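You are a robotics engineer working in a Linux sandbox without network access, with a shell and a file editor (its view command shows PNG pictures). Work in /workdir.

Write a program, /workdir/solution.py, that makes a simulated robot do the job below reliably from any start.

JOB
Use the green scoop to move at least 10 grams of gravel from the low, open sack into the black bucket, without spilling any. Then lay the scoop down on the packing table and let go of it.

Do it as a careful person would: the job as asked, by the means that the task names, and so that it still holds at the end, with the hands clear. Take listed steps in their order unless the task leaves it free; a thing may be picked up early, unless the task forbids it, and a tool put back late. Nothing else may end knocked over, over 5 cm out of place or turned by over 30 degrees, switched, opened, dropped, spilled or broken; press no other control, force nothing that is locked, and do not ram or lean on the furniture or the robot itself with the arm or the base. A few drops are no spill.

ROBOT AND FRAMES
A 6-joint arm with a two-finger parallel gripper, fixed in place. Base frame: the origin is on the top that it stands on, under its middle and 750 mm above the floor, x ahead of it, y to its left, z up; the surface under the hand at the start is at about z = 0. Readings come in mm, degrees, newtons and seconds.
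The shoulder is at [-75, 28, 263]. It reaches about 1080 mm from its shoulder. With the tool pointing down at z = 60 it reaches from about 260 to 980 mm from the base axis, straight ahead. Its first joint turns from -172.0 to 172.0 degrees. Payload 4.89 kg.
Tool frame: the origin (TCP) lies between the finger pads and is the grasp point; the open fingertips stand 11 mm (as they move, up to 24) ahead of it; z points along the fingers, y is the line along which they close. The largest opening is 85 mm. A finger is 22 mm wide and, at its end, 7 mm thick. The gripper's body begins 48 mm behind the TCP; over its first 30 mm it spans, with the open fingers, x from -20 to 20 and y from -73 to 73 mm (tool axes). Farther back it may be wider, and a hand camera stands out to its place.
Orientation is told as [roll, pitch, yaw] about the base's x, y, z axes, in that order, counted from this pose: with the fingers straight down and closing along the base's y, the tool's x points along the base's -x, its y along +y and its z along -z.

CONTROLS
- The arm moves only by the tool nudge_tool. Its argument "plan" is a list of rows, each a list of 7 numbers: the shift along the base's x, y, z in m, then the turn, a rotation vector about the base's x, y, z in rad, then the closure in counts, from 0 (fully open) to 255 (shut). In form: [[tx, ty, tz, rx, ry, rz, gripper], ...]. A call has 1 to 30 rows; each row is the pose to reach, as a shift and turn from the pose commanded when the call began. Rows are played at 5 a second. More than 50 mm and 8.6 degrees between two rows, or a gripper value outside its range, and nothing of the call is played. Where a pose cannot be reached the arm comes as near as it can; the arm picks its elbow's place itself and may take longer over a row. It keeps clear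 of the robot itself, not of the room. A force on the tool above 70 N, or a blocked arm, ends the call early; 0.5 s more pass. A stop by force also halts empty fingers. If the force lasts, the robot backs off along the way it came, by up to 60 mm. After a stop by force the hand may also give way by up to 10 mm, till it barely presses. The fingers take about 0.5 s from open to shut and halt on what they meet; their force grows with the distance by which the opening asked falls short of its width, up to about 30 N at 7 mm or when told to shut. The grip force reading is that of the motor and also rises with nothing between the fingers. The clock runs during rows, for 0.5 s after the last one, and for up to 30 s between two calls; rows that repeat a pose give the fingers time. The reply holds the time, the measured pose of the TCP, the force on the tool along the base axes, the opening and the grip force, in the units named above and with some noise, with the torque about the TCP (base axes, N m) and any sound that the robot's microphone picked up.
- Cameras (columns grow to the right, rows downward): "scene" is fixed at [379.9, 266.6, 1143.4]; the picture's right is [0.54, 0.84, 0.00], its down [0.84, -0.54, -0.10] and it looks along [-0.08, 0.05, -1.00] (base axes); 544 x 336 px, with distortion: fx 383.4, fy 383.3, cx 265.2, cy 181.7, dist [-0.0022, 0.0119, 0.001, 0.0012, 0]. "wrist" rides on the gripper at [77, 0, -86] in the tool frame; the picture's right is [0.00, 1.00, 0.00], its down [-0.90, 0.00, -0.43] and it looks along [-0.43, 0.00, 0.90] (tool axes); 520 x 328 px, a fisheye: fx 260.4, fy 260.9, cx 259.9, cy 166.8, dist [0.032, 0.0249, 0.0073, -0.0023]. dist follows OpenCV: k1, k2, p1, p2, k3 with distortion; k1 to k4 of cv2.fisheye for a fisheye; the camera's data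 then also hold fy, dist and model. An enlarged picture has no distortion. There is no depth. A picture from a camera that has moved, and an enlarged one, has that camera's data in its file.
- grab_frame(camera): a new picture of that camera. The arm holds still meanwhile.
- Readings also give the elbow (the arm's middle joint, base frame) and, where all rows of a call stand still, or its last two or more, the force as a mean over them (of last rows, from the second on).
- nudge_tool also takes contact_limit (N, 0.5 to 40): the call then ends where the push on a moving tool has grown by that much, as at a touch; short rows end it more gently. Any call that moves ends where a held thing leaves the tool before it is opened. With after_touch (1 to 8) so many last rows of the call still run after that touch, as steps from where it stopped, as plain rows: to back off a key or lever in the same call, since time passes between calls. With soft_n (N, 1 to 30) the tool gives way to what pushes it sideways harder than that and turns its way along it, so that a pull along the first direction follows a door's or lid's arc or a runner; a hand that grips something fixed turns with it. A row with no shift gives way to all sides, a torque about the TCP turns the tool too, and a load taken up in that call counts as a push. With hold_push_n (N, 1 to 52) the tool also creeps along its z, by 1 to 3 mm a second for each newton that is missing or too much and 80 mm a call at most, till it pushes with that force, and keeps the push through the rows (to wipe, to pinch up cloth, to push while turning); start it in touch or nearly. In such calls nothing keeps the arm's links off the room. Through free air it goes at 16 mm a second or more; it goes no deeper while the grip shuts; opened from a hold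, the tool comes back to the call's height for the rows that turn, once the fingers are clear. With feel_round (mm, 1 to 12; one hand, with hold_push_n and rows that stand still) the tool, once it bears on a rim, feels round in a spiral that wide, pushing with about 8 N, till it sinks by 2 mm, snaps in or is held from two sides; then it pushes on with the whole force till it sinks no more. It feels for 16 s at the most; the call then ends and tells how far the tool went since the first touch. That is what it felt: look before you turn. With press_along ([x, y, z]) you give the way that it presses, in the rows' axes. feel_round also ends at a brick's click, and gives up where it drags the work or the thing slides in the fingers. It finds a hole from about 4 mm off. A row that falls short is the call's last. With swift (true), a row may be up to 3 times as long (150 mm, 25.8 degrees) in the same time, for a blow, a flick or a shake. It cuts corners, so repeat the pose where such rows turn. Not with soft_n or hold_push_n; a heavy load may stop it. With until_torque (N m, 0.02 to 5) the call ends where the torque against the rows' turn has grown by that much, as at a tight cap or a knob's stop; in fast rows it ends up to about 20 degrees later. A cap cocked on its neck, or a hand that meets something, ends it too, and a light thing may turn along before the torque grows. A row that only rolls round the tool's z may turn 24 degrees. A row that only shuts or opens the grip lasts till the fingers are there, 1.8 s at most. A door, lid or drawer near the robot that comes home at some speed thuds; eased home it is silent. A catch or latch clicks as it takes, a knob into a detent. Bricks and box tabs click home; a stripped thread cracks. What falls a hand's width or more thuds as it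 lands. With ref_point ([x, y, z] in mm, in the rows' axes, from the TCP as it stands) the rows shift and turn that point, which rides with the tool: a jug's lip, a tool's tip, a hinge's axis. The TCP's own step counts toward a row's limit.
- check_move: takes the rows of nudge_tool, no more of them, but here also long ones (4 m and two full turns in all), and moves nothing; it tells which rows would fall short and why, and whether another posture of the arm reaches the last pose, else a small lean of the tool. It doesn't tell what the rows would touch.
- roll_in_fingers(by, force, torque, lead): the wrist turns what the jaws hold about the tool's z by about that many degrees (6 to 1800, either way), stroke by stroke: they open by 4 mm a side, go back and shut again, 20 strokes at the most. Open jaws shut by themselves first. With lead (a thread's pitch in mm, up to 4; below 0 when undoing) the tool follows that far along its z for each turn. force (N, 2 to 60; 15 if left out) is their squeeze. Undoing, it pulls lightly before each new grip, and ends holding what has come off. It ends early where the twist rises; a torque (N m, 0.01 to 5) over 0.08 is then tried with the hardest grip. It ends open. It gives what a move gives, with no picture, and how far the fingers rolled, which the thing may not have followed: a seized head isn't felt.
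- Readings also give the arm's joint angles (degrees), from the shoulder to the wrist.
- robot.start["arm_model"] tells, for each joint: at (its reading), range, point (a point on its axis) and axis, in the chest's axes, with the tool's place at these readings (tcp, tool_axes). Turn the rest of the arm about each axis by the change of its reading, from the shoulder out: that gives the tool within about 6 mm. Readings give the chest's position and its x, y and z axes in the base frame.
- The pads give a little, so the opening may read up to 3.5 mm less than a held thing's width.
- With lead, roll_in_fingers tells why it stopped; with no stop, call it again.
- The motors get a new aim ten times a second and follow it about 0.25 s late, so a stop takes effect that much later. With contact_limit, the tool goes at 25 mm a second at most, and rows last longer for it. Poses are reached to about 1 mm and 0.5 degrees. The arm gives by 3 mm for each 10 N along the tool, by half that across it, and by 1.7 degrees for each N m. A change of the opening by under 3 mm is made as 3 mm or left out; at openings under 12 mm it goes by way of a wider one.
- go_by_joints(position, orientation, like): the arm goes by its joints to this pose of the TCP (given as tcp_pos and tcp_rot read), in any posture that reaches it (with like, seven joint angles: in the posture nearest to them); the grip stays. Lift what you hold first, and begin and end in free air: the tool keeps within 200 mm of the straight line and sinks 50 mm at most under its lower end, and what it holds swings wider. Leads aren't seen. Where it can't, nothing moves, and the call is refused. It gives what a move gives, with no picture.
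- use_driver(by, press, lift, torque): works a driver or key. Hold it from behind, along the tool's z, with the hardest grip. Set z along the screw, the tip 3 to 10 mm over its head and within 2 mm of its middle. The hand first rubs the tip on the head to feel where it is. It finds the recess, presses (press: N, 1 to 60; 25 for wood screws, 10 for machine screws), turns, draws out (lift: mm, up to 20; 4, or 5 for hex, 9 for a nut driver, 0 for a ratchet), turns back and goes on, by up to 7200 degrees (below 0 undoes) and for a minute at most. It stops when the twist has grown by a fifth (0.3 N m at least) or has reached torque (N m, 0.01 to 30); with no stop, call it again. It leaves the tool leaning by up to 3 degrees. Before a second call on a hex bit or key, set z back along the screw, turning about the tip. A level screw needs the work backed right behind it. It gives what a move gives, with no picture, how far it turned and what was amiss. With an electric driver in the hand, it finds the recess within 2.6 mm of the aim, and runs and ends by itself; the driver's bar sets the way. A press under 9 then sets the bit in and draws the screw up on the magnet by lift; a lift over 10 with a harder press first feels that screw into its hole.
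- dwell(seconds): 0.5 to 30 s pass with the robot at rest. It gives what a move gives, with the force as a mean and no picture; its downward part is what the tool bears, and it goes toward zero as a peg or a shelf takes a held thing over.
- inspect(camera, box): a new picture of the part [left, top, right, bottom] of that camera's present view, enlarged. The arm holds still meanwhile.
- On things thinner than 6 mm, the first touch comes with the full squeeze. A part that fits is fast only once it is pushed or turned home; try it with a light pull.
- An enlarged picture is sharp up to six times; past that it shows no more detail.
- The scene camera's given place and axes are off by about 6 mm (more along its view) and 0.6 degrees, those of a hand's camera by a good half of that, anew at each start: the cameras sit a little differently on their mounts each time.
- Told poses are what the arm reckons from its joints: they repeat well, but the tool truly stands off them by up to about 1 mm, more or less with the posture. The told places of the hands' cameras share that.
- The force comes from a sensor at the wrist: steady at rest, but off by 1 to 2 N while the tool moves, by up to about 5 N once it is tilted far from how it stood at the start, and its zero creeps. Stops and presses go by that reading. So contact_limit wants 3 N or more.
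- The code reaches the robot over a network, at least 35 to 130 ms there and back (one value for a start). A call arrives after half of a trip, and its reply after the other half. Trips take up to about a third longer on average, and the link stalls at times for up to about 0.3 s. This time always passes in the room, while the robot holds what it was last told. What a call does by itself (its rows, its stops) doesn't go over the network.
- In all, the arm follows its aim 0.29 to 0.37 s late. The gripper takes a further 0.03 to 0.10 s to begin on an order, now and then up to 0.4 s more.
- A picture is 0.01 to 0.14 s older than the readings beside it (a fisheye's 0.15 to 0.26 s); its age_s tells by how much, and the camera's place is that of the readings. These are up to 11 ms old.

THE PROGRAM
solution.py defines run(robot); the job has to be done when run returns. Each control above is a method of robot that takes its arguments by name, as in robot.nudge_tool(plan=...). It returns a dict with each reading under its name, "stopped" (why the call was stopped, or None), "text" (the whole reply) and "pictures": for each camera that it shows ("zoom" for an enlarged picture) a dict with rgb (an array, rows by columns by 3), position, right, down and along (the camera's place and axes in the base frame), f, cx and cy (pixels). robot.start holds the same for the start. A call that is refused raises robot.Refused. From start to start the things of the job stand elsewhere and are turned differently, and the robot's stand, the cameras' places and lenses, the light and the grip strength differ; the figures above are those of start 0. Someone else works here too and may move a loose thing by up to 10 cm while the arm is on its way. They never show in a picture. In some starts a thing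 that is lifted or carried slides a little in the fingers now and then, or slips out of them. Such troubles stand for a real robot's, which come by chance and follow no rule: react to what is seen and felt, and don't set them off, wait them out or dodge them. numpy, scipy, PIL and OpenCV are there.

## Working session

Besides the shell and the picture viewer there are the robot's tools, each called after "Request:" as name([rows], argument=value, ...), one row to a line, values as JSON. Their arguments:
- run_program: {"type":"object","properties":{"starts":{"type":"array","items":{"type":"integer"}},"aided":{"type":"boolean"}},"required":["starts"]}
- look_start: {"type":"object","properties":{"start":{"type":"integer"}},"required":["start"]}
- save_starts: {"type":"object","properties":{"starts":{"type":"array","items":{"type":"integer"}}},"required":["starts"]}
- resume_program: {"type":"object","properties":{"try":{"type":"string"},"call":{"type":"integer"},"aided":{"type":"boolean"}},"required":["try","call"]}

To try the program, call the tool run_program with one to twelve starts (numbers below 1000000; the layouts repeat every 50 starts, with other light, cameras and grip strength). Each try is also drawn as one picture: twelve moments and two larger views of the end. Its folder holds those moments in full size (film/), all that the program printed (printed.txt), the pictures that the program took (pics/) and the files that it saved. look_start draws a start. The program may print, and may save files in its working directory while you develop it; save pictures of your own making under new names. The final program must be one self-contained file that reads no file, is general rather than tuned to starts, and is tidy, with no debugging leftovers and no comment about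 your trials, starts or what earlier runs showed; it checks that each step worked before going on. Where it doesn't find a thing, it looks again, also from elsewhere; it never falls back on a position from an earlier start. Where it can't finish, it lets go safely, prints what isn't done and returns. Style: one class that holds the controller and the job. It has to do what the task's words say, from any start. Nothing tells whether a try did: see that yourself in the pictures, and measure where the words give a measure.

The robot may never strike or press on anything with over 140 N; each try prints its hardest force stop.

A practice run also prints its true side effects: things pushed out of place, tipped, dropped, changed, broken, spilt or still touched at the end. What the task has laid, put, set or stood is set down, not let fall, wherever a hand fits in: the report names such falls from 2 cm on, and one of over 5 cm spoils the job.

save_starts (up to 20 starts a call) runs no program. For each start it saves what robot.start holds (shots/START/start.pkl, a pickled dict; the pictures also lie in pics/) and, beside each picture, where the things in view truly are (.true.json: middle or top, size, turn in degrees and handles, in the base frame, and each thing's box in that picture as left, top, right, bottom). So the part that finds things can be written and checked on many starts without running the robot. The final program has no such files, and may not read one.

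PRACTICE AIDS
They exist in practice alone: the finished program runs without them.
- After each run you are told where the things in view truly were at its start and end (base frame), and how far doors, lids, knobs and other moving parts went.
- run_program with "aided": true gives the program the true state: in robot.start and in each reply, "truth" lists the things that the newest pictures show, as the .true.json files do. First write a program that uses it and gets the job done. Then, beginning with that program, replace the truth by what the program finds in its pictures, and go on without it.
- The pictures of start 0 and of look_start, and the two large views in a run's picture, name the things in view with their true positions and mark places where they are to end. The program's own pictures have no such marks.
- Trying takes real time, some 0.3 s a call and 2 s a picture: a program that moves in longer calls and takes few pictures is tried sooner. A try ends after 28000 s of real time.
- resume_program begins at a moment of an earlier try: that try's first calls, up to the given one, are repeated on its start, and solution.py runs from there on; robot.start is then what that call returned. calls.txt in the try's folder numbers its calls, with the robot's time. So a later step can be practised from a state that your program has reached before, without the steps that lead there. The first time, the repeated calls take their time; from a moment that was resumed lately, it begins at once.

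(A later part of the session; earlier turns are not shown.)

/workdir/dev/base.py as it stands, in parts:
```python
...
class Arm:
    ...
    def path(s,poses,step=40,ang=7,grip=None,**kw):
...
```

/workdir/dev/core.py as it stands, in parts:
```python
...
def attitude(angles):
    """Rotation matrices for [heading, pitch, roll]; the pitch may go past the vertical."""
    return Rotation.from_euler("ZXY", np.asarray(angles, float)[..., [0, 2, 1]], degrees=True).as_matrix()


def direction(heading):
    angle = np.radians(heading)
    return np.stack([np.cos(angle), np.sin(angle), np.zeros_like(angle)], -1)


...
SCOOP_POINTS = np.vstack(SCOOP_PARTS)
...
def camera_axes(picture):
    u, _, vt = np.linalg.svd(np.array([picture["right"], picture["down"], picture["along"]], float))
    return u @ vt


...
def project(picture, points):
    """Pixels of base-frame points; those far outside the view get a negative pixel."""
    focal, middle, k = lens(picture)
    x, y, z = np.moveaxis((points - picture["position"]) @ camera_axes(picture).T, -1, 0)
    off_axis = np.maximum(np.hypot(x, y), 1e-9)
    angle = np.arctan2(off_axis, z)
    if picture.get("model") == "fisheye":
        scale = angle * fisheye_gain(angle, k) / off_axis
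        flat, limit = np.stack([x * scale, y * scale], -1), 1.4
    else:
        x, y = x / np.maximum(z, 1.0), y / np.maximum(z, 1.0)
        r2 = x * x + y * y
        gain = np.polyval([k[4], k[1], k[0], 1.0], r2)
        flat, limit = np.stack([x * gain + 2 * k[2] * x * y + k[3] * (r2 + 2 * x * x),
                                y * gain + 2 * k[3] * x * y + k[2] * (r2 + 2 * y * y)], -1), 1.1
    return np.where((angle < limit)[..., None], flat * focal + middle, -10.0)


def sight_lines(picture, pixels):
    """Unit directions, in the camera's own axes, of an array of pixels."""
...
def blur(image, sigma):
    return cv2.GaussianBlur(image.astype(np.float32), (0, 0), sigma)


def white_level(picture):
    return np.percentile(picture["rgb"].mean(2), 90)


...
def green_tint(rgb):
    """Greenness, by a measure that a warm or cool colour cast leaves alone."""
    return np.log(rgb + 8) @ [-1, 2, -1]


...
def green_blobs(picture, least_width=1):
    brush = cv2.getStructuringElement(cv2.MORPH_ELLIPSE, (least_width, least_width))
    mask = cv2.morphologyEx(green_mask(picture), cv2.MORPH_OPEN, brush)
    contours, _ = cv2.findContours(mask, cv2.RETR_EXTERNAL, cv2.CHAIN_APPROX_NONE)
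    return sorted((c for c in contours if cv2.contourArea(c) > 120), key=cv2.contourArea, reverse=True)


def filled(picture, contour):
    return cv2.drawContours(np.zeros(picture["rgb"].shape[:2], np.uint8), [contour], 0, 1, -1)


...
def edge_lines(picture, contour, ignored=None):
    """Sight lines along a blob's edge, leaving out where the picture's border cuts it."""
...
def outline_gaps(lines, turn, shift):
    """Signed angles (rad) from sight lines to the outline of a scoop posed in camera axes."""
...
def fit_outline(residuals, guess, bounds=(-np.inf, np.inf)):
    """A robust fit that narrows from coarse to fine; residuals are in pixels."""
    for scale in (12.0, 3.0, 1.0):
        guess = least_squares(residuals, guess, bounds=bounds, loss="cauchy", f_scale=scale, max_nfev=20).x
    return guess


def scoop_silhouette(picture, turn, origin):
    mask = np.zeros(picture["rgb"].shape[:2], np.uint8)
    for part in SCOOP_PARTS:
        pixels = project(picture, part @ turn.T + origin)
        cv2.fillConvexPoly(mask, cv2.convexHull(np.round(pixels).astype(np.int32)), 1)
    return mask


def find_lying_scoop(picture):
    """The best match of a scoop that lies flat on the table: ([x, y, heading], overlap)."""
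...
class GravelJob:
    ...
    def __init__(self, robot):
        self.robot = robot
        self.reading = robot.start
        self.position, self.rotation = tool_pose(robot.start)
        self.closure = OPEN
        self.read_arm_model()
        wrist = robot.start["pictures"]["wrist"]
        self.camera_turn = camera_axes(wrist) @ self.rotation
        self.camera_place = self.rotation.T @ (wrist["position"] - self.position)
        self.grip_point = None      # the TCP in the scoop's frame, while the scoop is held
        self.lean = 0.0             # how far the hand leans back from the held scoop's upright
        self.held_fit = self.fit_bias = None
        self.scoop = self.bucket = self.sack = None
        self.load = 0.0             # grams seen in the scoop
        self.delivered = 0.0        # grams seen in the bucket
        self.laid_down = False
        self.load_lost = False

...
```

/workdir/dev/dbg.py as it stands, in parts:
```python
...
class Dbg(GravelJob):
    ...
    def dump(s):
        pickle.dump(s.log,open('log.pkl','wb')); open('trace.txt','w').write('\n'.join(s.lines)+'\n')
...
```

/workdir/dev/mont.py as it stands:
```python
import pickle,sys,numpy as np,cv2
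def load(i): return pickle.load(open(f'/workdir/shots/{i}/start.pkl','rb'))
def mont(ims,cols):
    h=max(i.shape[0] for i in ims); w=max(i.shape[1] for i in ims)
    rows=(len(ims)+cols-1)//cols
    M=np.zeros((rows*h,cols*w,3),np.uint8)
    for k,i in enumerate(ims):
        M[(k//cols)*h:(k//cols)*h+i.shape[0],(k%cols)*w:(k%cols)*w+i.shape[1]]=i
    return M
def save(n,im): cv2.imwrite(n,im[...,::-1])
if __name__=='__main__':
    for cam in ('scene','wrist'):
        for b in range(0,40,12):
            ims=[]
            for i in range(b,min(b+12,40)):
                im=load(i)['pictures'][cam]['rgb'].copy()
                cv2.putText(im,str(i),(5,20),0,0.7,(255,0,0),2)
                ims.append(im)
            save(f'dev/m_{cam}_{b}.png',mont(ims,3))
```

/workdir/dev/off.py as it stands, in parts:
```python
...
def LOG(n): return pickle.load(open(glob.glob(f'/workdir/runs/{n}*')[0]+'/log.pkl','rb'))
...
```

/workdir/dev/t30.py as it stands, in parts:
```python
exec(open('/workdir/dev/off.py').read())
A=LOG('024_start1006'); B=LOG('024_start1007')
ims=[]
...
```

```bash
cd /workdir; cat dev/show.py; cat dev/off.py; for s in 1004 1018; do echo "=== $s"; grep -n 'play\|track\|DONE' runs/029_start$s/trace.txt | cut -c1-220 | head -60; done; python3 dev/show.py 029_start1024 0,1,5,6,7 3
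```

```text
import sys,pickle,glob; sys.path.insert(0,'/workdir/dev')
from mont import *
run=glob.glob(f"/workdir/runs/{sys.argv[1]}*")[0]
L=pickle.load(open(run+'/log.pkl','rb'))
if len(sys.argv)==2:
    print(' '.join(f"{i}:{l['tag']}:{'w' if l['pic'].get('model')=='fisheye' else 's'}" for i,l in enumerate(L)))
else:
    idx=[int(a) for a in sys.argv[2].split(',')]; ims=[]
    for i in idx:
        im=L[i]['pic']['rgb'].copy(); cv2.putText(im,f"{i} {L[i]['tag']}",(5,20),0,0.6,(255,0,0),2); ims.append(im)
    M=mont(ims,int(sys.argv[3]) if len(sys.argv)>3 else 3)
    if len(sys.argv)>4: M=cv2.resize(M,None,fx=float(sys.argv[4]),fy=float(sys.argv[4]),interpolation=cv2.INTER_AREA)
    save('/workdir/dev/a.png',M)
import sys,pickle,glob; sys.path.insert(0,'/workdir/dev')
from mont import *
exec(open('/workdir/dev/core.py').read())
np.set_printoptions(precision=1,suppress=True,linewidth=200)
def LOG(n): return pickle.load(open(glob.glob(f'/workdir/runs/{n}*')[0]+'/log.pkl','rb'))
class R: pass
def mk(l):
    j=GravelJob.__new__(GravelJob); j.__dict__.update(l['state']); j.reading=l['reading']
    r=R(); r.grab_frame=lambda camera:{'pictures':{camera:l['pic']}}; j.robot=r
    return j
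=== 1004
1:  play  1.4 [58.4, 483.1, 351.1] [-0.1, -0.1, 0.0] [0.1, 0.1, 0.2] [-0.03, 0.01, 0.0] 85.2 0.1 clr 
3:  play survey 4.8 [308.9, 339.1, 400.3] [0.2, 20.1, 53.5] [1.5, -0.8, 0.2] [0.11, 0.19, -0.03] 85.2 0.0 clr 
5:  play survey 7.5 [514.0, 407.2, 359.9] [-0.1, -9.7, 38.1] [0.4, 0.1, 0.2] [-0.04, 0.05, -0.01] 85.2 0.1 clr 
6:  play survey 9.3 [563.2, 344.6, 359.7] [0.0, -9.7, 38.1] [-0.3, 0.1, 0.1] [-0.05, -0.03, -0.03] 85.2 0.0 clr 
7:DONE survey 9.3 () None load 0.0 delivered 0.0 lean 0.0 scoop None {'centre': array([582.1, 410.7, 117.5]), 'back': np.float64(1.1523160655663467), 'half': array([ 98.2, 150. ])}
9:  play take_scoop 13.8 [27.1, 503.4, 329.8] [0.0, 20.0, 93.7] [0.9, -0.8, 0.2] [0.12, 0.1, -0.01] 85.2 0.0 clr 172
13:  play take_scoop 21.0 [10.3, 399.3, 164.1] [0.0, 25.1, -112.2] [-0.5, 0.9, 0.2] [-0.18, -0.06, -0.1] 62.1 0.1 clr 54
15:  play take_scoop 23.2 [13.2, 408.3, 93.9] [0.0, 25.1, -112.2] [-0.4, -0.1, 0.6] [-0.04, -0.04, -0.05] 62.1 0.0 clr 32
17:  play take_scoop 24.9 [13.2, 408.3, 94.0] [0.0, 25.1, -112.2] [-0.5, 0.0, 0.5] [-0.05, -0.05, -0.05] 62.1 0.2 clr 32
18:  play take_scoop 27.7 [26.8, 486.6, 309.9] [0.0, 25.0, -112.7] [0.2, 0.4, -0.3] [-0.07, 0.03, -0.06] 62.1 0.0 clr 28
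19:  play take_scoop 34.7 [59.2, 463.1, 309.8] [0.3, 16.9, 59.7] [0.7, -0.7, 1.3] [0.16, 0.07, 0.0] 62.1 0.0 clr 135
20:  play take_scoop 41.2 [73.4, 365.3, 163.8] [0.0, 10.1, -102.1] [-0.1, 0.8, -0.6] [-0.11, -0.01, -0.01] 62.1 0.0 clr 19
22:  play take_scoop 43.4 [84.9, 368.3, 94.1] [0.0, 9.9, -103.7] [0.1, -0.4, 0.3] [0.04, 0.03, 0.0] 62.1 0.1 clr 11
24:  play take_scoop 46.1 [94.8, 358.7, 58.7] [0.0, 9.9, -108.2] [0.4, -0.4, 0.8] [0.04, 0.08, 0.01] 62.1 0.1 clr 15
26:  play take_scoop 48.1 [94.7, 358.9, 34.2] [0.0, 9.8, -108.2] [-0.2, 0.4, 0.6] [-0.09, -0.03, -0.02] 62.1 0.1 clr 2
27:  play take_scoop 50.0 [94.7, 358.9, 34.4] [0.0, 9.9, -108.2] [-0.2, 0.5, 0.4] [-0.08, -0.05, -0.01] 35.2 31.1 clr 2
28:  play take_scoop 52.2 [84.7, 368.2, 93.6] [0.1, 9.9, -103.8] [0.0, 0.0, -1.6] [0.0, -0.01, 0.0] 35.2 30.7 clr 11
29:  play take_scoop 55.7 [94.3, 464.2, 392.7] [-0.1, 9.8, -99.1] [0.4, 0.3, -1.6] [-0.04, 0.05, -0.02] 37.2 30.5 clr 27
30:track 14 take_scoop [-59.    0.   37.9] 63.9 q 0.88 lip [106.6 543.5 222.1] pitch 53.9 c [ 97.3 485.7 335.3] None
31:DONE take_scoop 55.7 () None load 0.0 delivered 0.0 lean 63.9 scoop [110.1 402.9  71.1] 
45:  play  57.4 [94.6, 468.5, 415.8] [-0.1, 9.8, -99.1] [0.7, -0.5, 0.0] [0.05, 0.1, 0.01] 37.2 30.0 clr 28
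59:  play  59.0 [94.6, 468.5, 415.8] [-0.1, 9.8, -99.1] [0.8, -0.3, 0.0] [0.01, 0.11, 0.0] 36.7 30.1 clr 28
73:  play  60.5 [94.6, 468.5, 415.8] [-0.1, 9.8, -99.1] [0.7, -0.5, -0.3] [0.04, 0.09, 0.0] 36.7 30.2 clr 28
87:  play  62.1 [94.6, 468.5, 415.8] [-0.1, 9.8, -99.1] [0.8, -0.4, -0.2] [0.04, 0.1, 0.02] 36.7 30.3 clr 28
101:  play  63.7 [94.6, 468.5, 415.8] [-0.1, 9.8, -99.1] [0.7, -0.3, -0.4] [0.02, 0.09, 0.01] 36.7 30.4 clr 28
115:  play  65.3 [94.6, 468.5, 415.8] [-0.1, 9.8, -99.1] [0.8, -0.3, -0.3] [0.02, 0.1, 0.01] 36.7 30.7 clr 28
129:  play  66.8 [94.6, 468.5, 415.8] [-0.1, 9.8, -99.1] [0.7, -0.4, -0.5] [0.05, 0.09, 0.01] 36.7 30.9 clr 28
143:  play  68.5 [94.6, 468.5, 415.8] [-0.1, 9.8, -99.1] [1.2, -0.6, -0.2] [0.06, 0.17, 0.02] 36.7 31.0 clr 28
144:track 15 lay_down [-59.    0.   37.9] 63.9 q 0.87 lip [107.3 547.8 245.2] pitch 53.9 c [ 98.  489.9 358.5] None
145:  play lay_down 73.8 [70.7, 469.6, 368.4] [0.1, 33.7, 41.0] [2.7, -1.3, 0.3] [0.26, 0.23, -0.16] 36.7 30.7 clr 176
146:  play lay_down 78.8 [47.3, 470.4, 310.7] [0.2, 57.0, -178.6] [-2.7, -0.3, 0.1] [-0.08, -0.12, -0.01] 36.7 31.1 clr 95
147:track 16 lay_down [-59.    0.   37.9] 63.9 q 0.78 lip [226.7 474.5 252.3] pitch 6.9 c [104.  472.1 286.7] None
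149:  play lay_down 81.7 [59.9, 460.6, 124.9] [0.2, 57.0, -178.6] [-1.6, -0.4, 0.8] [-0.08, 0.04, 0.01] 36.7 30.8 clr 100
150:track 17 lay_down [-59.    0.   37.9] 63.9 q 0.81 lip [239.1 464.4  67. ] pitch 6.9 c [116.3 461.9 101.4] None
151:  play lay_down 86.9 [72.0, 445.1, 38.1] [0.4, 57.9, -178.3] [-1.9, -0.5, 3.0] [-0.1, -0.59, 0.06] 36.4 30.2 clr 68
152:track 18 lay_down [-60.4   0.   34. ] 59.1 q 0.83 lip [257.4 449.1  -0.8] pitch 2.1 c [132.2 446.6  23.2] None
153:  play lay_down 88.8 [72.0, 445.0, 38.2] [-0.3, 57.2, -178.9] [-1.5, -1.1, 1.0] [-0.03, 0.02, 0.07] 62.1 0.0 clr 68
154:  play lay_down 92.1 [71.8, 444.9, 310.0] [-0.2, 57.2, -178.9] [-2.0, -0.2, 0.1] [-0.08, -0.13, -0.03] 62.1 0.1 clr 75
155:  play lay_down 96.4 [140.4, 506.5, 330.1] [-0.1, 19.8, 80.7] [0.8, -0.8, 0.6] [0.12, 0.07, 0.0] 62.1 0.1 clr 144
159:DONE lay_down 96.4 () None load 0.0 delivered 0.0 lean 0.0 scoop [122.9 449.2   3.4] 
=== 1018
1:  play  1.6 [557.3, 34.3, 379.1] [0.0, 0.0, 0.0] [0.1, 0.0, -0.1] [0.0, 0.01, 0.0] 85.2 0.0 clr 
3:  play survey 5.6 [330.7, 343.3, 399.7] [0.0, 20.0, 51.7] [0.3, 0.1, -0.4] [-0.02, 0.04, -0.01] 85.2 0.0 clr 
5:  play survey 8.6 [505.5, 452.9, 360.4] [0.2, -9.8, 41.8] [-0.2, -0.4, 0.3] [0.05, -0.01, 0.0] 85.2 0.1 clr 
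6:  play survey 10.8 [558.4, 393.0, 360.2] [-0.1, -10.0, 41.9] [0.2, 0.8, -0.3] [-0.11, 0.03, 0.0] 85.2 0.0 clr 
7:DONE survey 10.8 () None load 0.0 delivered 0.0 lean 0.0 scoop None {'centre': array([579.6, 454.2, 120.5]), 'back': np.float64(1.0976204423014349), 'half': array([ 98.4, 149.9])}
9:  play take_scoop 15.2 [127.9, 430.4, 329.9] [-0.2, 20.1, 80.8] [0.8, 0.1, -1.0] [-0.06, 0.1, -0.03] 85.2 0.1 clr 116
12:  play take_scoop 20.5 [107.2, 419.3, 318.5] [-0.1, 8.5, -22.0] [0.2, 0.4, -0.4] [-0.05, 0.04, 0.03] 62.0 0.0 clr 30
13:  play take_scoop 24.7 [79.8, 343.3, 164.5] [0.1, 0.0, -97.8] [1.1, 0.5, 0.3] [-0.07, 0.17, 0.03] 62.0 0.1 clr 35
15:  play take_scoop 27.2 [87.7, 337.1, 93.9] [0.1, 0.0, -97.8] [0.5, 0.4, 0.3] [-0.06, 0.08, 0.02] 62.0 0.0 clr 27
17:  play take_scoop 30.2 [112.5, 335.4, 58.9] [0.1, 0.0, -97.8] [-0.1, 0.5, 0.3] [-0.07, -0.01, 0.01] 62.0 0.0 clr 28
19:  play take_scoop 32.6 [112.8, 335.6, 34.1] [0.1, 0.0, -97.8] [0.3, 0.1, 0.0] [0.0, 0.04, 0.01] 62.0 0.1 clr 20
20:  play take_scoop 34.6 [112.8, 335.6, 34.2] [0.1, 0.0, -97.8] [0.1, 0.4, 0.3] [-0.06, 0.01, 0.02] 35.6 43.2 clr 20
21:  play take_scoop 37.0 [101.0, 337.0, 94.0] [0.1, 0.0, -97.8] [0.0, 0.5, -1.7] [-0.1, 0.02, 0.0] 35.6 43.0 clr 15
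22:  play take_scoop 40.6 [109.1, 426.7, 407.0] [0.2, 0.0, -97.8] [0.1, 0.7, -1.0] [-0.11, 0.02, -0.01] 37.6 43.3 clr 28
23:track 11 take_scoop [-56.2   0.   35.1] 63.6 q 0.81 lip [115.7 478.  229. ] pitch 63.6 c [110.5 439.8 350.6] None
24:DONE take_scoop 40.6 () None load 0.0 delivered 0.0 lean 63.6 scoop [119.4 381.   81.9] 
38:  play  42.8 [108.8, 427.8, 423.5] [0.2, 0.0, -97.8] [0.5, 0.3, -0.8] [-0.05, 0.08, 0.01] 37.2 43.5 clr 28
52:  play  44.7 [108.8, 427.8, 423.5] [0.2, 0.0, -97.8] [0.5, 0.2, -0.8] [-0.03, 0.09, -0.01] 37.2 42.4 clr 28
66:  play  46.6 [108.8, 427.8, 423.5] [0.2, 0.0, -97.8] [0.5, 0.5, -0.6] [-0.07, 0.08, 0.01] 37.2 42.1 clr 28
80:  play  48.5 [108.8, 427.8, 423.5] [0.2, 0.0, -97.8] [0.4, 0.2, -0.8] [-0.03, 0.06, 0.0] 37.2 41.3 clr 28
94:  play  50.3 [108.8, 427.8, 423.5] [0.2, 0.0, -97.8] [0.5, 0.2, -0.8] [-0.04, 0.07, 0.0] 37.2 41.4 clr 28
108:  play  52.3 [108.8, 427.8, 423.5] [0.2, 0.0, -97.8] [0.6, 0.2, -0.9] [-0.03, 0.08, 0.0] 37.2 41.7 clr 28
122:  play  54.2 [108.8, 427.8, 423.5] [0.2, 0.0, -97.8] [0.5, 0.3, -0.8] [-0.03, 0.09, 0.0] 37.2 41.7 clr 28
136:  play  56.2 [108.8, 427.8, 423.5] [0.2, 0.0, -97.8] [0.4, 0.1, -0.7] [-0.02, 0.05, 0.01] 37.2 41.5 clr 28
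137:track 12 lay_down [-56.2   0.   35.1] 63.6 q 0.79 lip [115.9 478.9 245.5] pitch 63.6 c [110.7 440.7 367. ] None
138:  play lay_down 62.0 [50.7, 419.9, 376.8] [0.1, 28.4, 41.7] [0.1, 0.6, -1.7] [-0.11, 0.05, 0.03] 36.4 43.1 clr 112
155:    trouble = self.play(np.array([np.interp(times, clock, column) for column in path.T]).T, **options)
156:  File "solution.py", line 1229, in play
157:    try: t=super().play(poses,**o)
159:  File "solution.py", line 589, in play
```

View /workdir/dev/a.png

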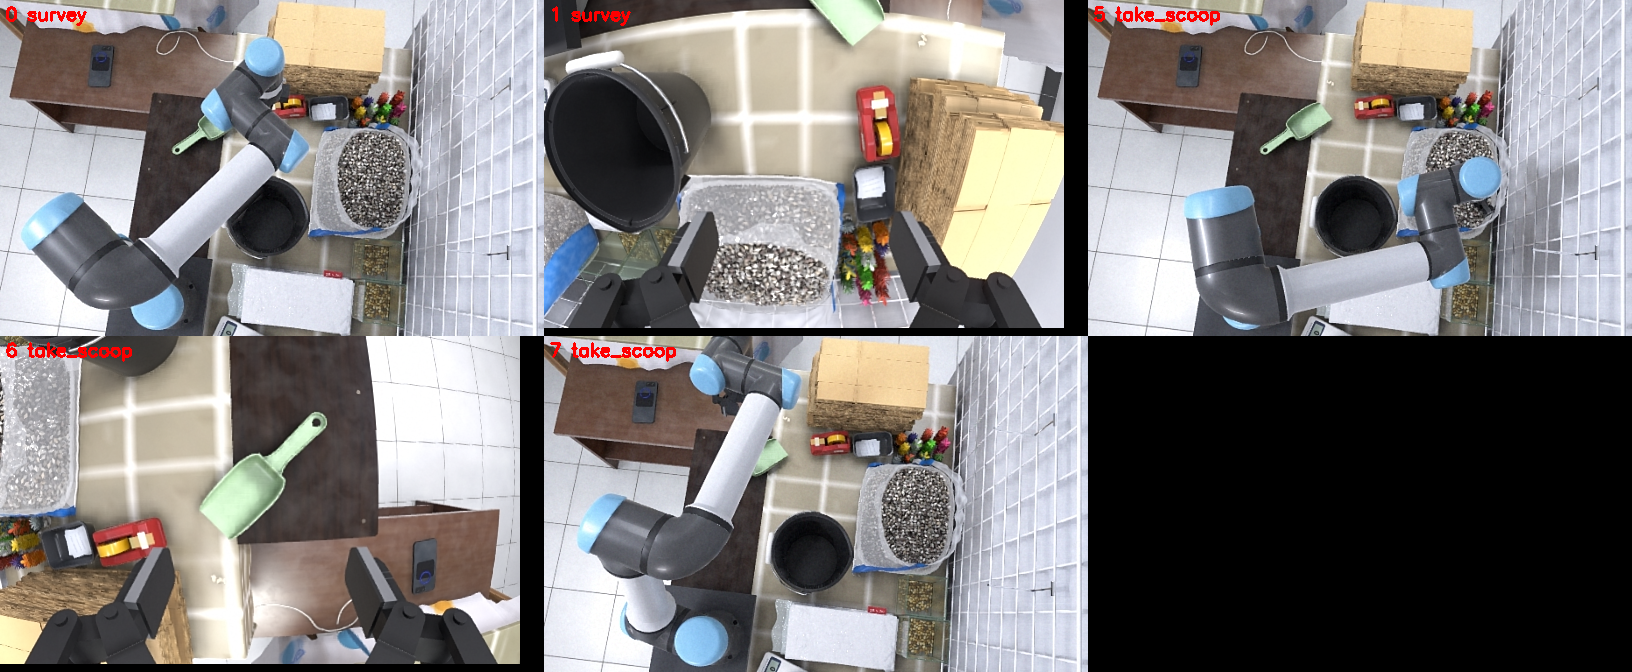

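```bash
cd /workdir; cat > dev/t40.py <<'EOF'
exec(open('/workdir/dev/off.py').read())
L=LOG('029_start1024'); p=L[6]['pic']
im=p['rgb'].copy()
for c in green_blobs(p)[:4]:
    b=filled(p,c); rgb=blur(p['rgb'],0.7)
    print(cv2.boundingRect(c),cv2.contourArea(c),np.median(p['rgb'][b>0],0),round(float(np.median(green_tint(rgb)[b>0])),2))
    cv2.drawContours(im,[c],0,(255,0,0),1)
print(find_lying_scoop(p))
save('/workdir/dev/a.png',cv2.resize(im,None,fx=2,fy=2))
EOF
python3 dev/t40.py; python3 - <<'EOF'
import json,glob
f=sorted(glob.glob('/workdir/shots/*/pics/*scene*.true.json'))[:1]
for x in f:
    d=json.load(open(x)); d=d if isinstance(d,list) else d.get('things',d)
    for t in d:
        if 'table' in t['name'] or 'desk' in t['name'] or 'board' in t['name'] and 'card' not in t['name']: print(x,t)
EOF
```

```text
(200, 77, 126, 126) 5269.0 [198. 231. 193.] 0.31
(0, 281, 25, 47) 806.0 [255. 250. 193.] 0.23
(0, 184, 40, 33) 488.5 [98. 84. 34.] 0.7
(98, 205, 28, 16) 203.5 [251. 213.  84.] 0.62
(array([778.5, 986. , 268.6]), np.float64(0.9284940411700975))
/workdir/shots/0/pics/000_scene.true.json {'name': 'packing table top', 'top': [294.0, -17.0, 0.0], 'size': [1425.0, 828.0], 'yaw': -90.0}
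```

View /workdir/dev/a.png

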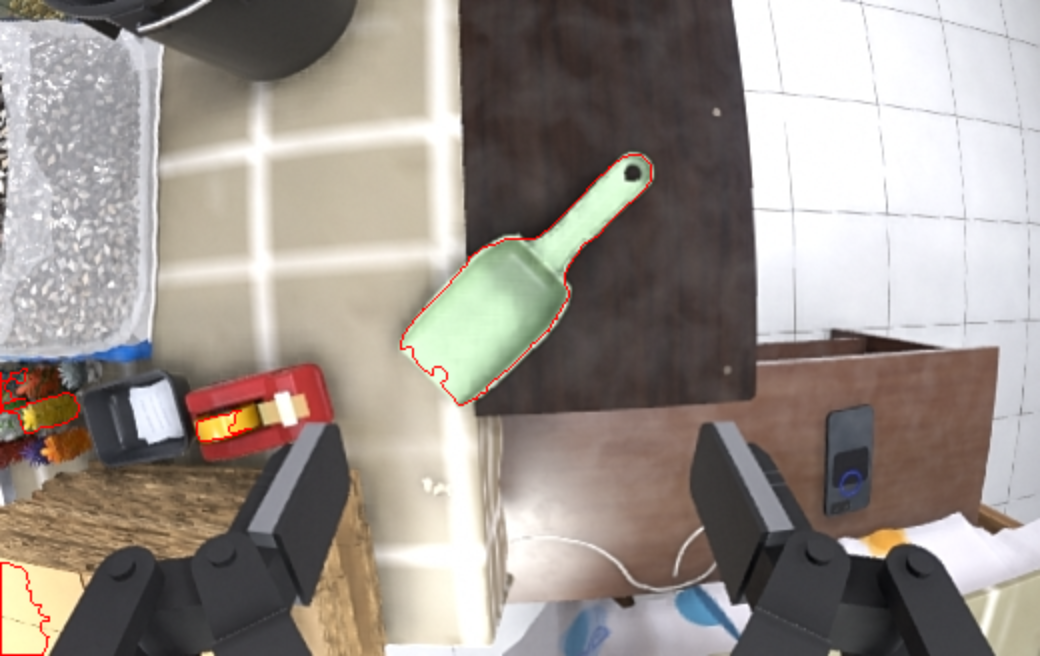

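```bash
cd /workdir; cat > dev/t41.py <<'EOF'
exec(open('/workdir/dev/off.py').read())
import os,collections
from multiprocessing import Pool
def cands(picture):
    axes, eye = camera_axes(picture), picture["position"]; out=[]
    for contour in green_blobs(picture)[:4]:
        rays = sight_lines(picture, contour[:, 0]) @ axes
        if rays[:, 2].max() > -0.2: continue
        foot = (eye + rays * ((25.0 - eye[2]) / rays[:, 2:]))[:, :2].astype(np.float32)
        moments = cv2.moments(foot)
        if not 4000 < moments["m00"] < 30000: continue
        middle = np.array([moments["m10"], moments["m01"]]) / moments["m00"]
        long_way = np.degrees(0.5 * np.arctan2(2 * moments["mu11"], moments["mu20"] - moments["mu02"]))
        blob = filled(picture, contour)
        if np.percentile(picture["rgb"][blob > 0, 1], 60) < 0.55 * white_level(picture): continue
        lines = edge_lines(picture, contour)
        def residuals(place):
            origin = np.array([place[0], place[1], 0.0])
            return picture["f"] * outline_gaps(lines, axes @ attitude([place[2], 0, 0]), axes @ (origin - eye))
        best=None
        for heading in (long_way, long_way + 180):
            place = fit_outline(residuals, np.r_[middle - 25 * direction(heading)[:2], heading])
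            model = scoop_silhouette(picture, attitude([place[2], 0, 0]), np.r_[place[:2], 0])
            overlap = (model & blob).sum() / (model | blob).sum()
            if best is None or overlap>best[1]: best=(place,overlap)
        px=project(picture,SCOOP_POINTS@attitude([best[0][2],0,0]).T+np.r_[best[0][:2],0])
        inview=((px>0)&(px<np.array(picture['rgb'].shape[1::-1]))).all(1).mean()
        m=np.median(picture['rgb'][blob>0],0)
        out.append((best[0],best[1],inview,m[0]/m[1],m[2]/m[1]))
    return out
def one(run):
    L=pickle.load(open(run+'/log.pkl','rb')); res=[]
    for i,l in enumerate(L):
        if l['state']['grip_point'] is None and l['reading']['opening']>45:
            for c in cands(l['pic']): res.append((os.path.basename(run),i,l['tag'],l['pic'].get('model')=='fisheye',l['reading']['tcp_pos'][2],*c))
    return res
runs=[r for r in sorted(glob.glob('/workdir/runs/02[0-9]_*')) if os.path.exists(r+'/log.pkl') and '024_start1006' not in r]
with Pool(os.cpu_count()) as P: res=sum(P.map(one,runs),[])
pickle.dump(res,open('/workdir/dev/t41.pkl','wb'))
print(len(runs),len(res))
true=[r for r in res if -150<r[5][0]<330 and 200<r[5][1]<720 and r[6]>0.55]
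false=[r for r in res if not(-150<r[5][0]<330 and 200<r[5][1]<720) and r[6]>0.45]
print('true',len(true))
print('R/G high',[(round(r[8],2),r[0],r[1]) for r in sorted(true,key=lambda r:-r[8])[:8]])
print('inview low',[(round(r[7],2),r[0],r[1],r[2],round(r[4])) for r in sorted(true,key=lambda r:r[7])[:14]])
print('inview low (take/lay)',[(round(r[7],2),r[0],r[1],r[2],round(r[4])) for r in sorted([r for r in true if r[2]!='survey'],key=lambda r:r[7])[:10]])
print('false',len(false))
for r in sorted(false,key=lambda r:-r[6])[:25]: print(r[0],r[1],r[2],r[3],r[5],*[round(float(x),2) for x in r[6:]])
EOF
nproc; time python3 dev/t41.py
```

```text
2
60 690
true 613
R/G high [(np.float64(0.96), '024_start1011', 5), (np.float64(0.95), '024_start1011', 7), (np.float64(0.95), '024_start1011', 30), (np.float64(0.95), '024_start1011', 0), (np.float64(0.94), '029_start1023', 30), (np.float64(0.94), '029_start1023', 29), (np.float64(0.94), '029_start1023', 2), (np.float64(0.94), '029_start1023', 0)]
inview low [(np.float64(0.23), '020_start22', 3, 'survey', 360), (np.float64(0.24), '024_start1001', 3, 'survey', 360), (np.float64(0.27), '022_start39', 1, 'survey', 432), (np.float64(0.27), '029_start1022', 3, 'survey', 360), (np.float64(0.28), '029_start1027', 1, 'survey', 449), (np.float64(0.3), '024_start1001', 4, 'survey', 360), (np.float64(0.31), '024_start1012', 3, 'survey', 360), (np.float64(0.4), '020_start22', 4, 'survey', 360), (np.float64(0.42), '023_start54', 9, 'take_scoop', 94), (np.float64(0.46), '029_start1022', 4, 'survey', 360), (np.float64(0.48), '024_start1012', 4, 'survey', 360), (np.float64(0.64), '022_start36', 3, 'survey', 360), (np.float64(0.66), '026_start18', 8, 'take_scoop', 94), (np.float64(0.68), '022_start35', 9, 'take_scoop', 94)]
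inview low (take/lay) [(np.float64(0.42), '023_start54', 9, 'take_scoop', 94), (np.float64(0.66), '026_start18', 8, 'take_scoop', 94), (np.float64(0.68), '022_start35', 9, 'take_scoop', 94), (np.float64(0.68), '024_start1002', 9, 'take_scoop', 94), (np.float64(0.68), '024_start1010', 10, 'take_scoop', 59), (np.float64(0.69), '021_start23', 10, 'take_scoop', 59), (np.float64(0.69), '024_start1010', 17, 'take_scoop', 59), (np.float64(0.69), '029_start1023', 10, 'take_scoop', 59), (np.float64(0.71), '023_start54', 12, 'take_scoop', 59), (np.float64(0.71), '023_start76', 9, 'take_scoop', 59)]
false 46
028_start1037 9 take_scoop True [363.  308.8 247.9] 0.95 1.0 0.88 0.76
028_start1037 30 lay_down True [391.3 291.2 -42.7] 0.94 1.0 0.9 0.78
028_start1037 10 take_scoop True [363.2 307.7 248.6] 0.93 1.0 0.88 0.76
029_start1024 6 take_scoop True [778.5 986.  268.6] 0.93 0.51 1.02 0.77
028_start1037 11 take_scoop True [361.3 307.4 246.4] 0.92 0.73 0.88 0.76
028_start1037 8 take_scoop True [359.4 300.  247.6] 0.86 0.87 0.87 0.76
028_start1037 31 lay_down False [391.6 284.8 -41.8] 0.79 1.0 0.88 0.79
021_start26 1 survey True [-232.  1179.3  276.3] 0.77 0.51 1.01 0.78
021_start29 1 survey True [ 595.9 1039.3   20.4] 0.76 0.91 1.09 0.71
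023_start115 1 survey True [ 306.2 1080.9    4.8] 0.76 0.73 1.09 0.73
021_start29 3 survey True [ 277.1 1249.6  258.6] 0.75 0.92 1.09 0.72
029_start1023 29 lay_down True [-416.3 1179.9  -80.1] 0.74 0.59 1.1 0.71
021_start25 1 survey True [ 697.7 1208.4   40.6] 0.74 0.9 1.1 0.72
024_start1002 3 survey True [ 257.6 1403.9  269. ] 0.73 0.94 1.08 0.73
029_start1018 3 survey True [ 266.1 1239.5   89.2] 0.69 0.98 1.13 0.7
029_start1023 2 survey True [-283.1 1204.7  306.6] 0.69 0.32 1.1 0.72
023_start54 4 survey True [ 353.  1301.2  277. ] 0.68 0.59 1.05 0.76
028_start1006 3 survey True [ 308.8 1209.3 -111.7] 0.65 1.0 1.07 0.74
021_start25 3 survey True [ 296.8 1347.3 -132.8] 0.65 1.0 1.1 0.72
021_start28 3 survey True [ 266.5 1273.6   77.3] 0.65 0.97 1.18 0.67
022_start32 7 take_scoop False [-265.9  954.8   71.2] 0.64 1.0 0.97 0.8
026_start18 2 take_scoop False [263.1 916.3  86.5] 0.64 1.0 1.03 0.77
028_start1017 31 lay_down True [-421.6 1124.6  -80.2] 0.63 0.57 1.01 0.78
026_start18 4 take_scoop False [261.7 916.   84.8] 0.62 1.0 1.03 0.77
022_start32 5 take_scoop False [-265.9  953.1   68.8] 0.62 1.0 0.97 0.81
real	0m47.183s
user	1m17.963s
sys	0m2.774s
```

```bash
cd /workdir; grep -v '^  play' runs/028_start1037/trace.txt | cut -c1-260 | grep -v '^track' ; python3 dev/show.py 028_start1037 0,5,6,30,31 3
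```

```text
bucket 1 True 0.56 [441.  21. 208.]
bucket 2 True 0.55 [438.  24. 208.]
DONE survey 8.6 () None load 0.0 delivered 0.0 lean 0.0 scoop None {'centre': array([737.2, -85.8, 113. ]), 'back': np.float64(-42.68513334011264), 'half': array([ 99. , 150.3])}
scoop 5 [313.6 217.6 248.6] ([314.0, 224.0, 21.0], -111.0, 0)
bucket 6 True 0.45 [438.  24. 208.]
scoop 6 [312.1 222.5 248.8] ([314.0, 224.0, 21.0], -111.0, 0)
scoop 7 [313.6 223.  249.2] ([314.0, 224.0, 21.0], -111.0, 0)
scoop 8 [359.4 300.  247.6] ([364.0, 309.0, 21.0], -112.0, 0)
scoop 9 [363.  308.8 247.9] ([364.0, 309.0, 21.0], -112.0, 0)
scoop 10 [363.2 307.7 248.6] ([364.0, 309.0, 21.0], -112.0, 0)
scoop 11 [361.3 307.4 246.4] ([364.0, 309.0, 21.0], -112.0, 0)
DONE take_scoop 40.2 () None load 0.0 delivered 0.0 lean 25.0 scoop [361.3 307.4 246.4] 
gravel 14 True
bucket 14 False 0.01 [438.  24. 208.]
DONE dig 75.4 (np.float64(27.314866659887358), 44) None load 0.0 delivered 0.0 lean 49.1 scoop [361.3 307.4 246.4] 
DONE fill_scoop 79.0 () True load 81.9 delivered 0.0 lean 49.1 scoop [361.3 307.4 246.4] 
DONE hover_over_bucket 86.0 () (np.float64(51.31486665988736), 12) load 81.9 delivered 0.0 lean 49.1 scoop [361.3 307.4 246.4] 
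DONE pour 103.6 () 51.31486665988736 load 0.0 delivered 0.0 lean 49.1 scoop [361.3 307.4 246.4] 
DONE check_bucket 106.9 (np.float64(51.31486665988736),) None load 0.0 delivered 115.5 lean 49.1 scoop [361.3 307.4 246.4] 
bucket 27 True 0.47 [438.  24. 208.]
bucket 30 False 0.26 [438.  24. 208.]
bucket 31 True 0.5 [438.  24. 208.]
scoop 31 [391.3 291.2 -42.7] ([394.0, 292.0, 21.0], -43.0, 0)
DONE lay_down 135.6 () None load 0.0 delivered 115.5 lean 0.0 scoop [391.3 291.2 -42.7] 
```

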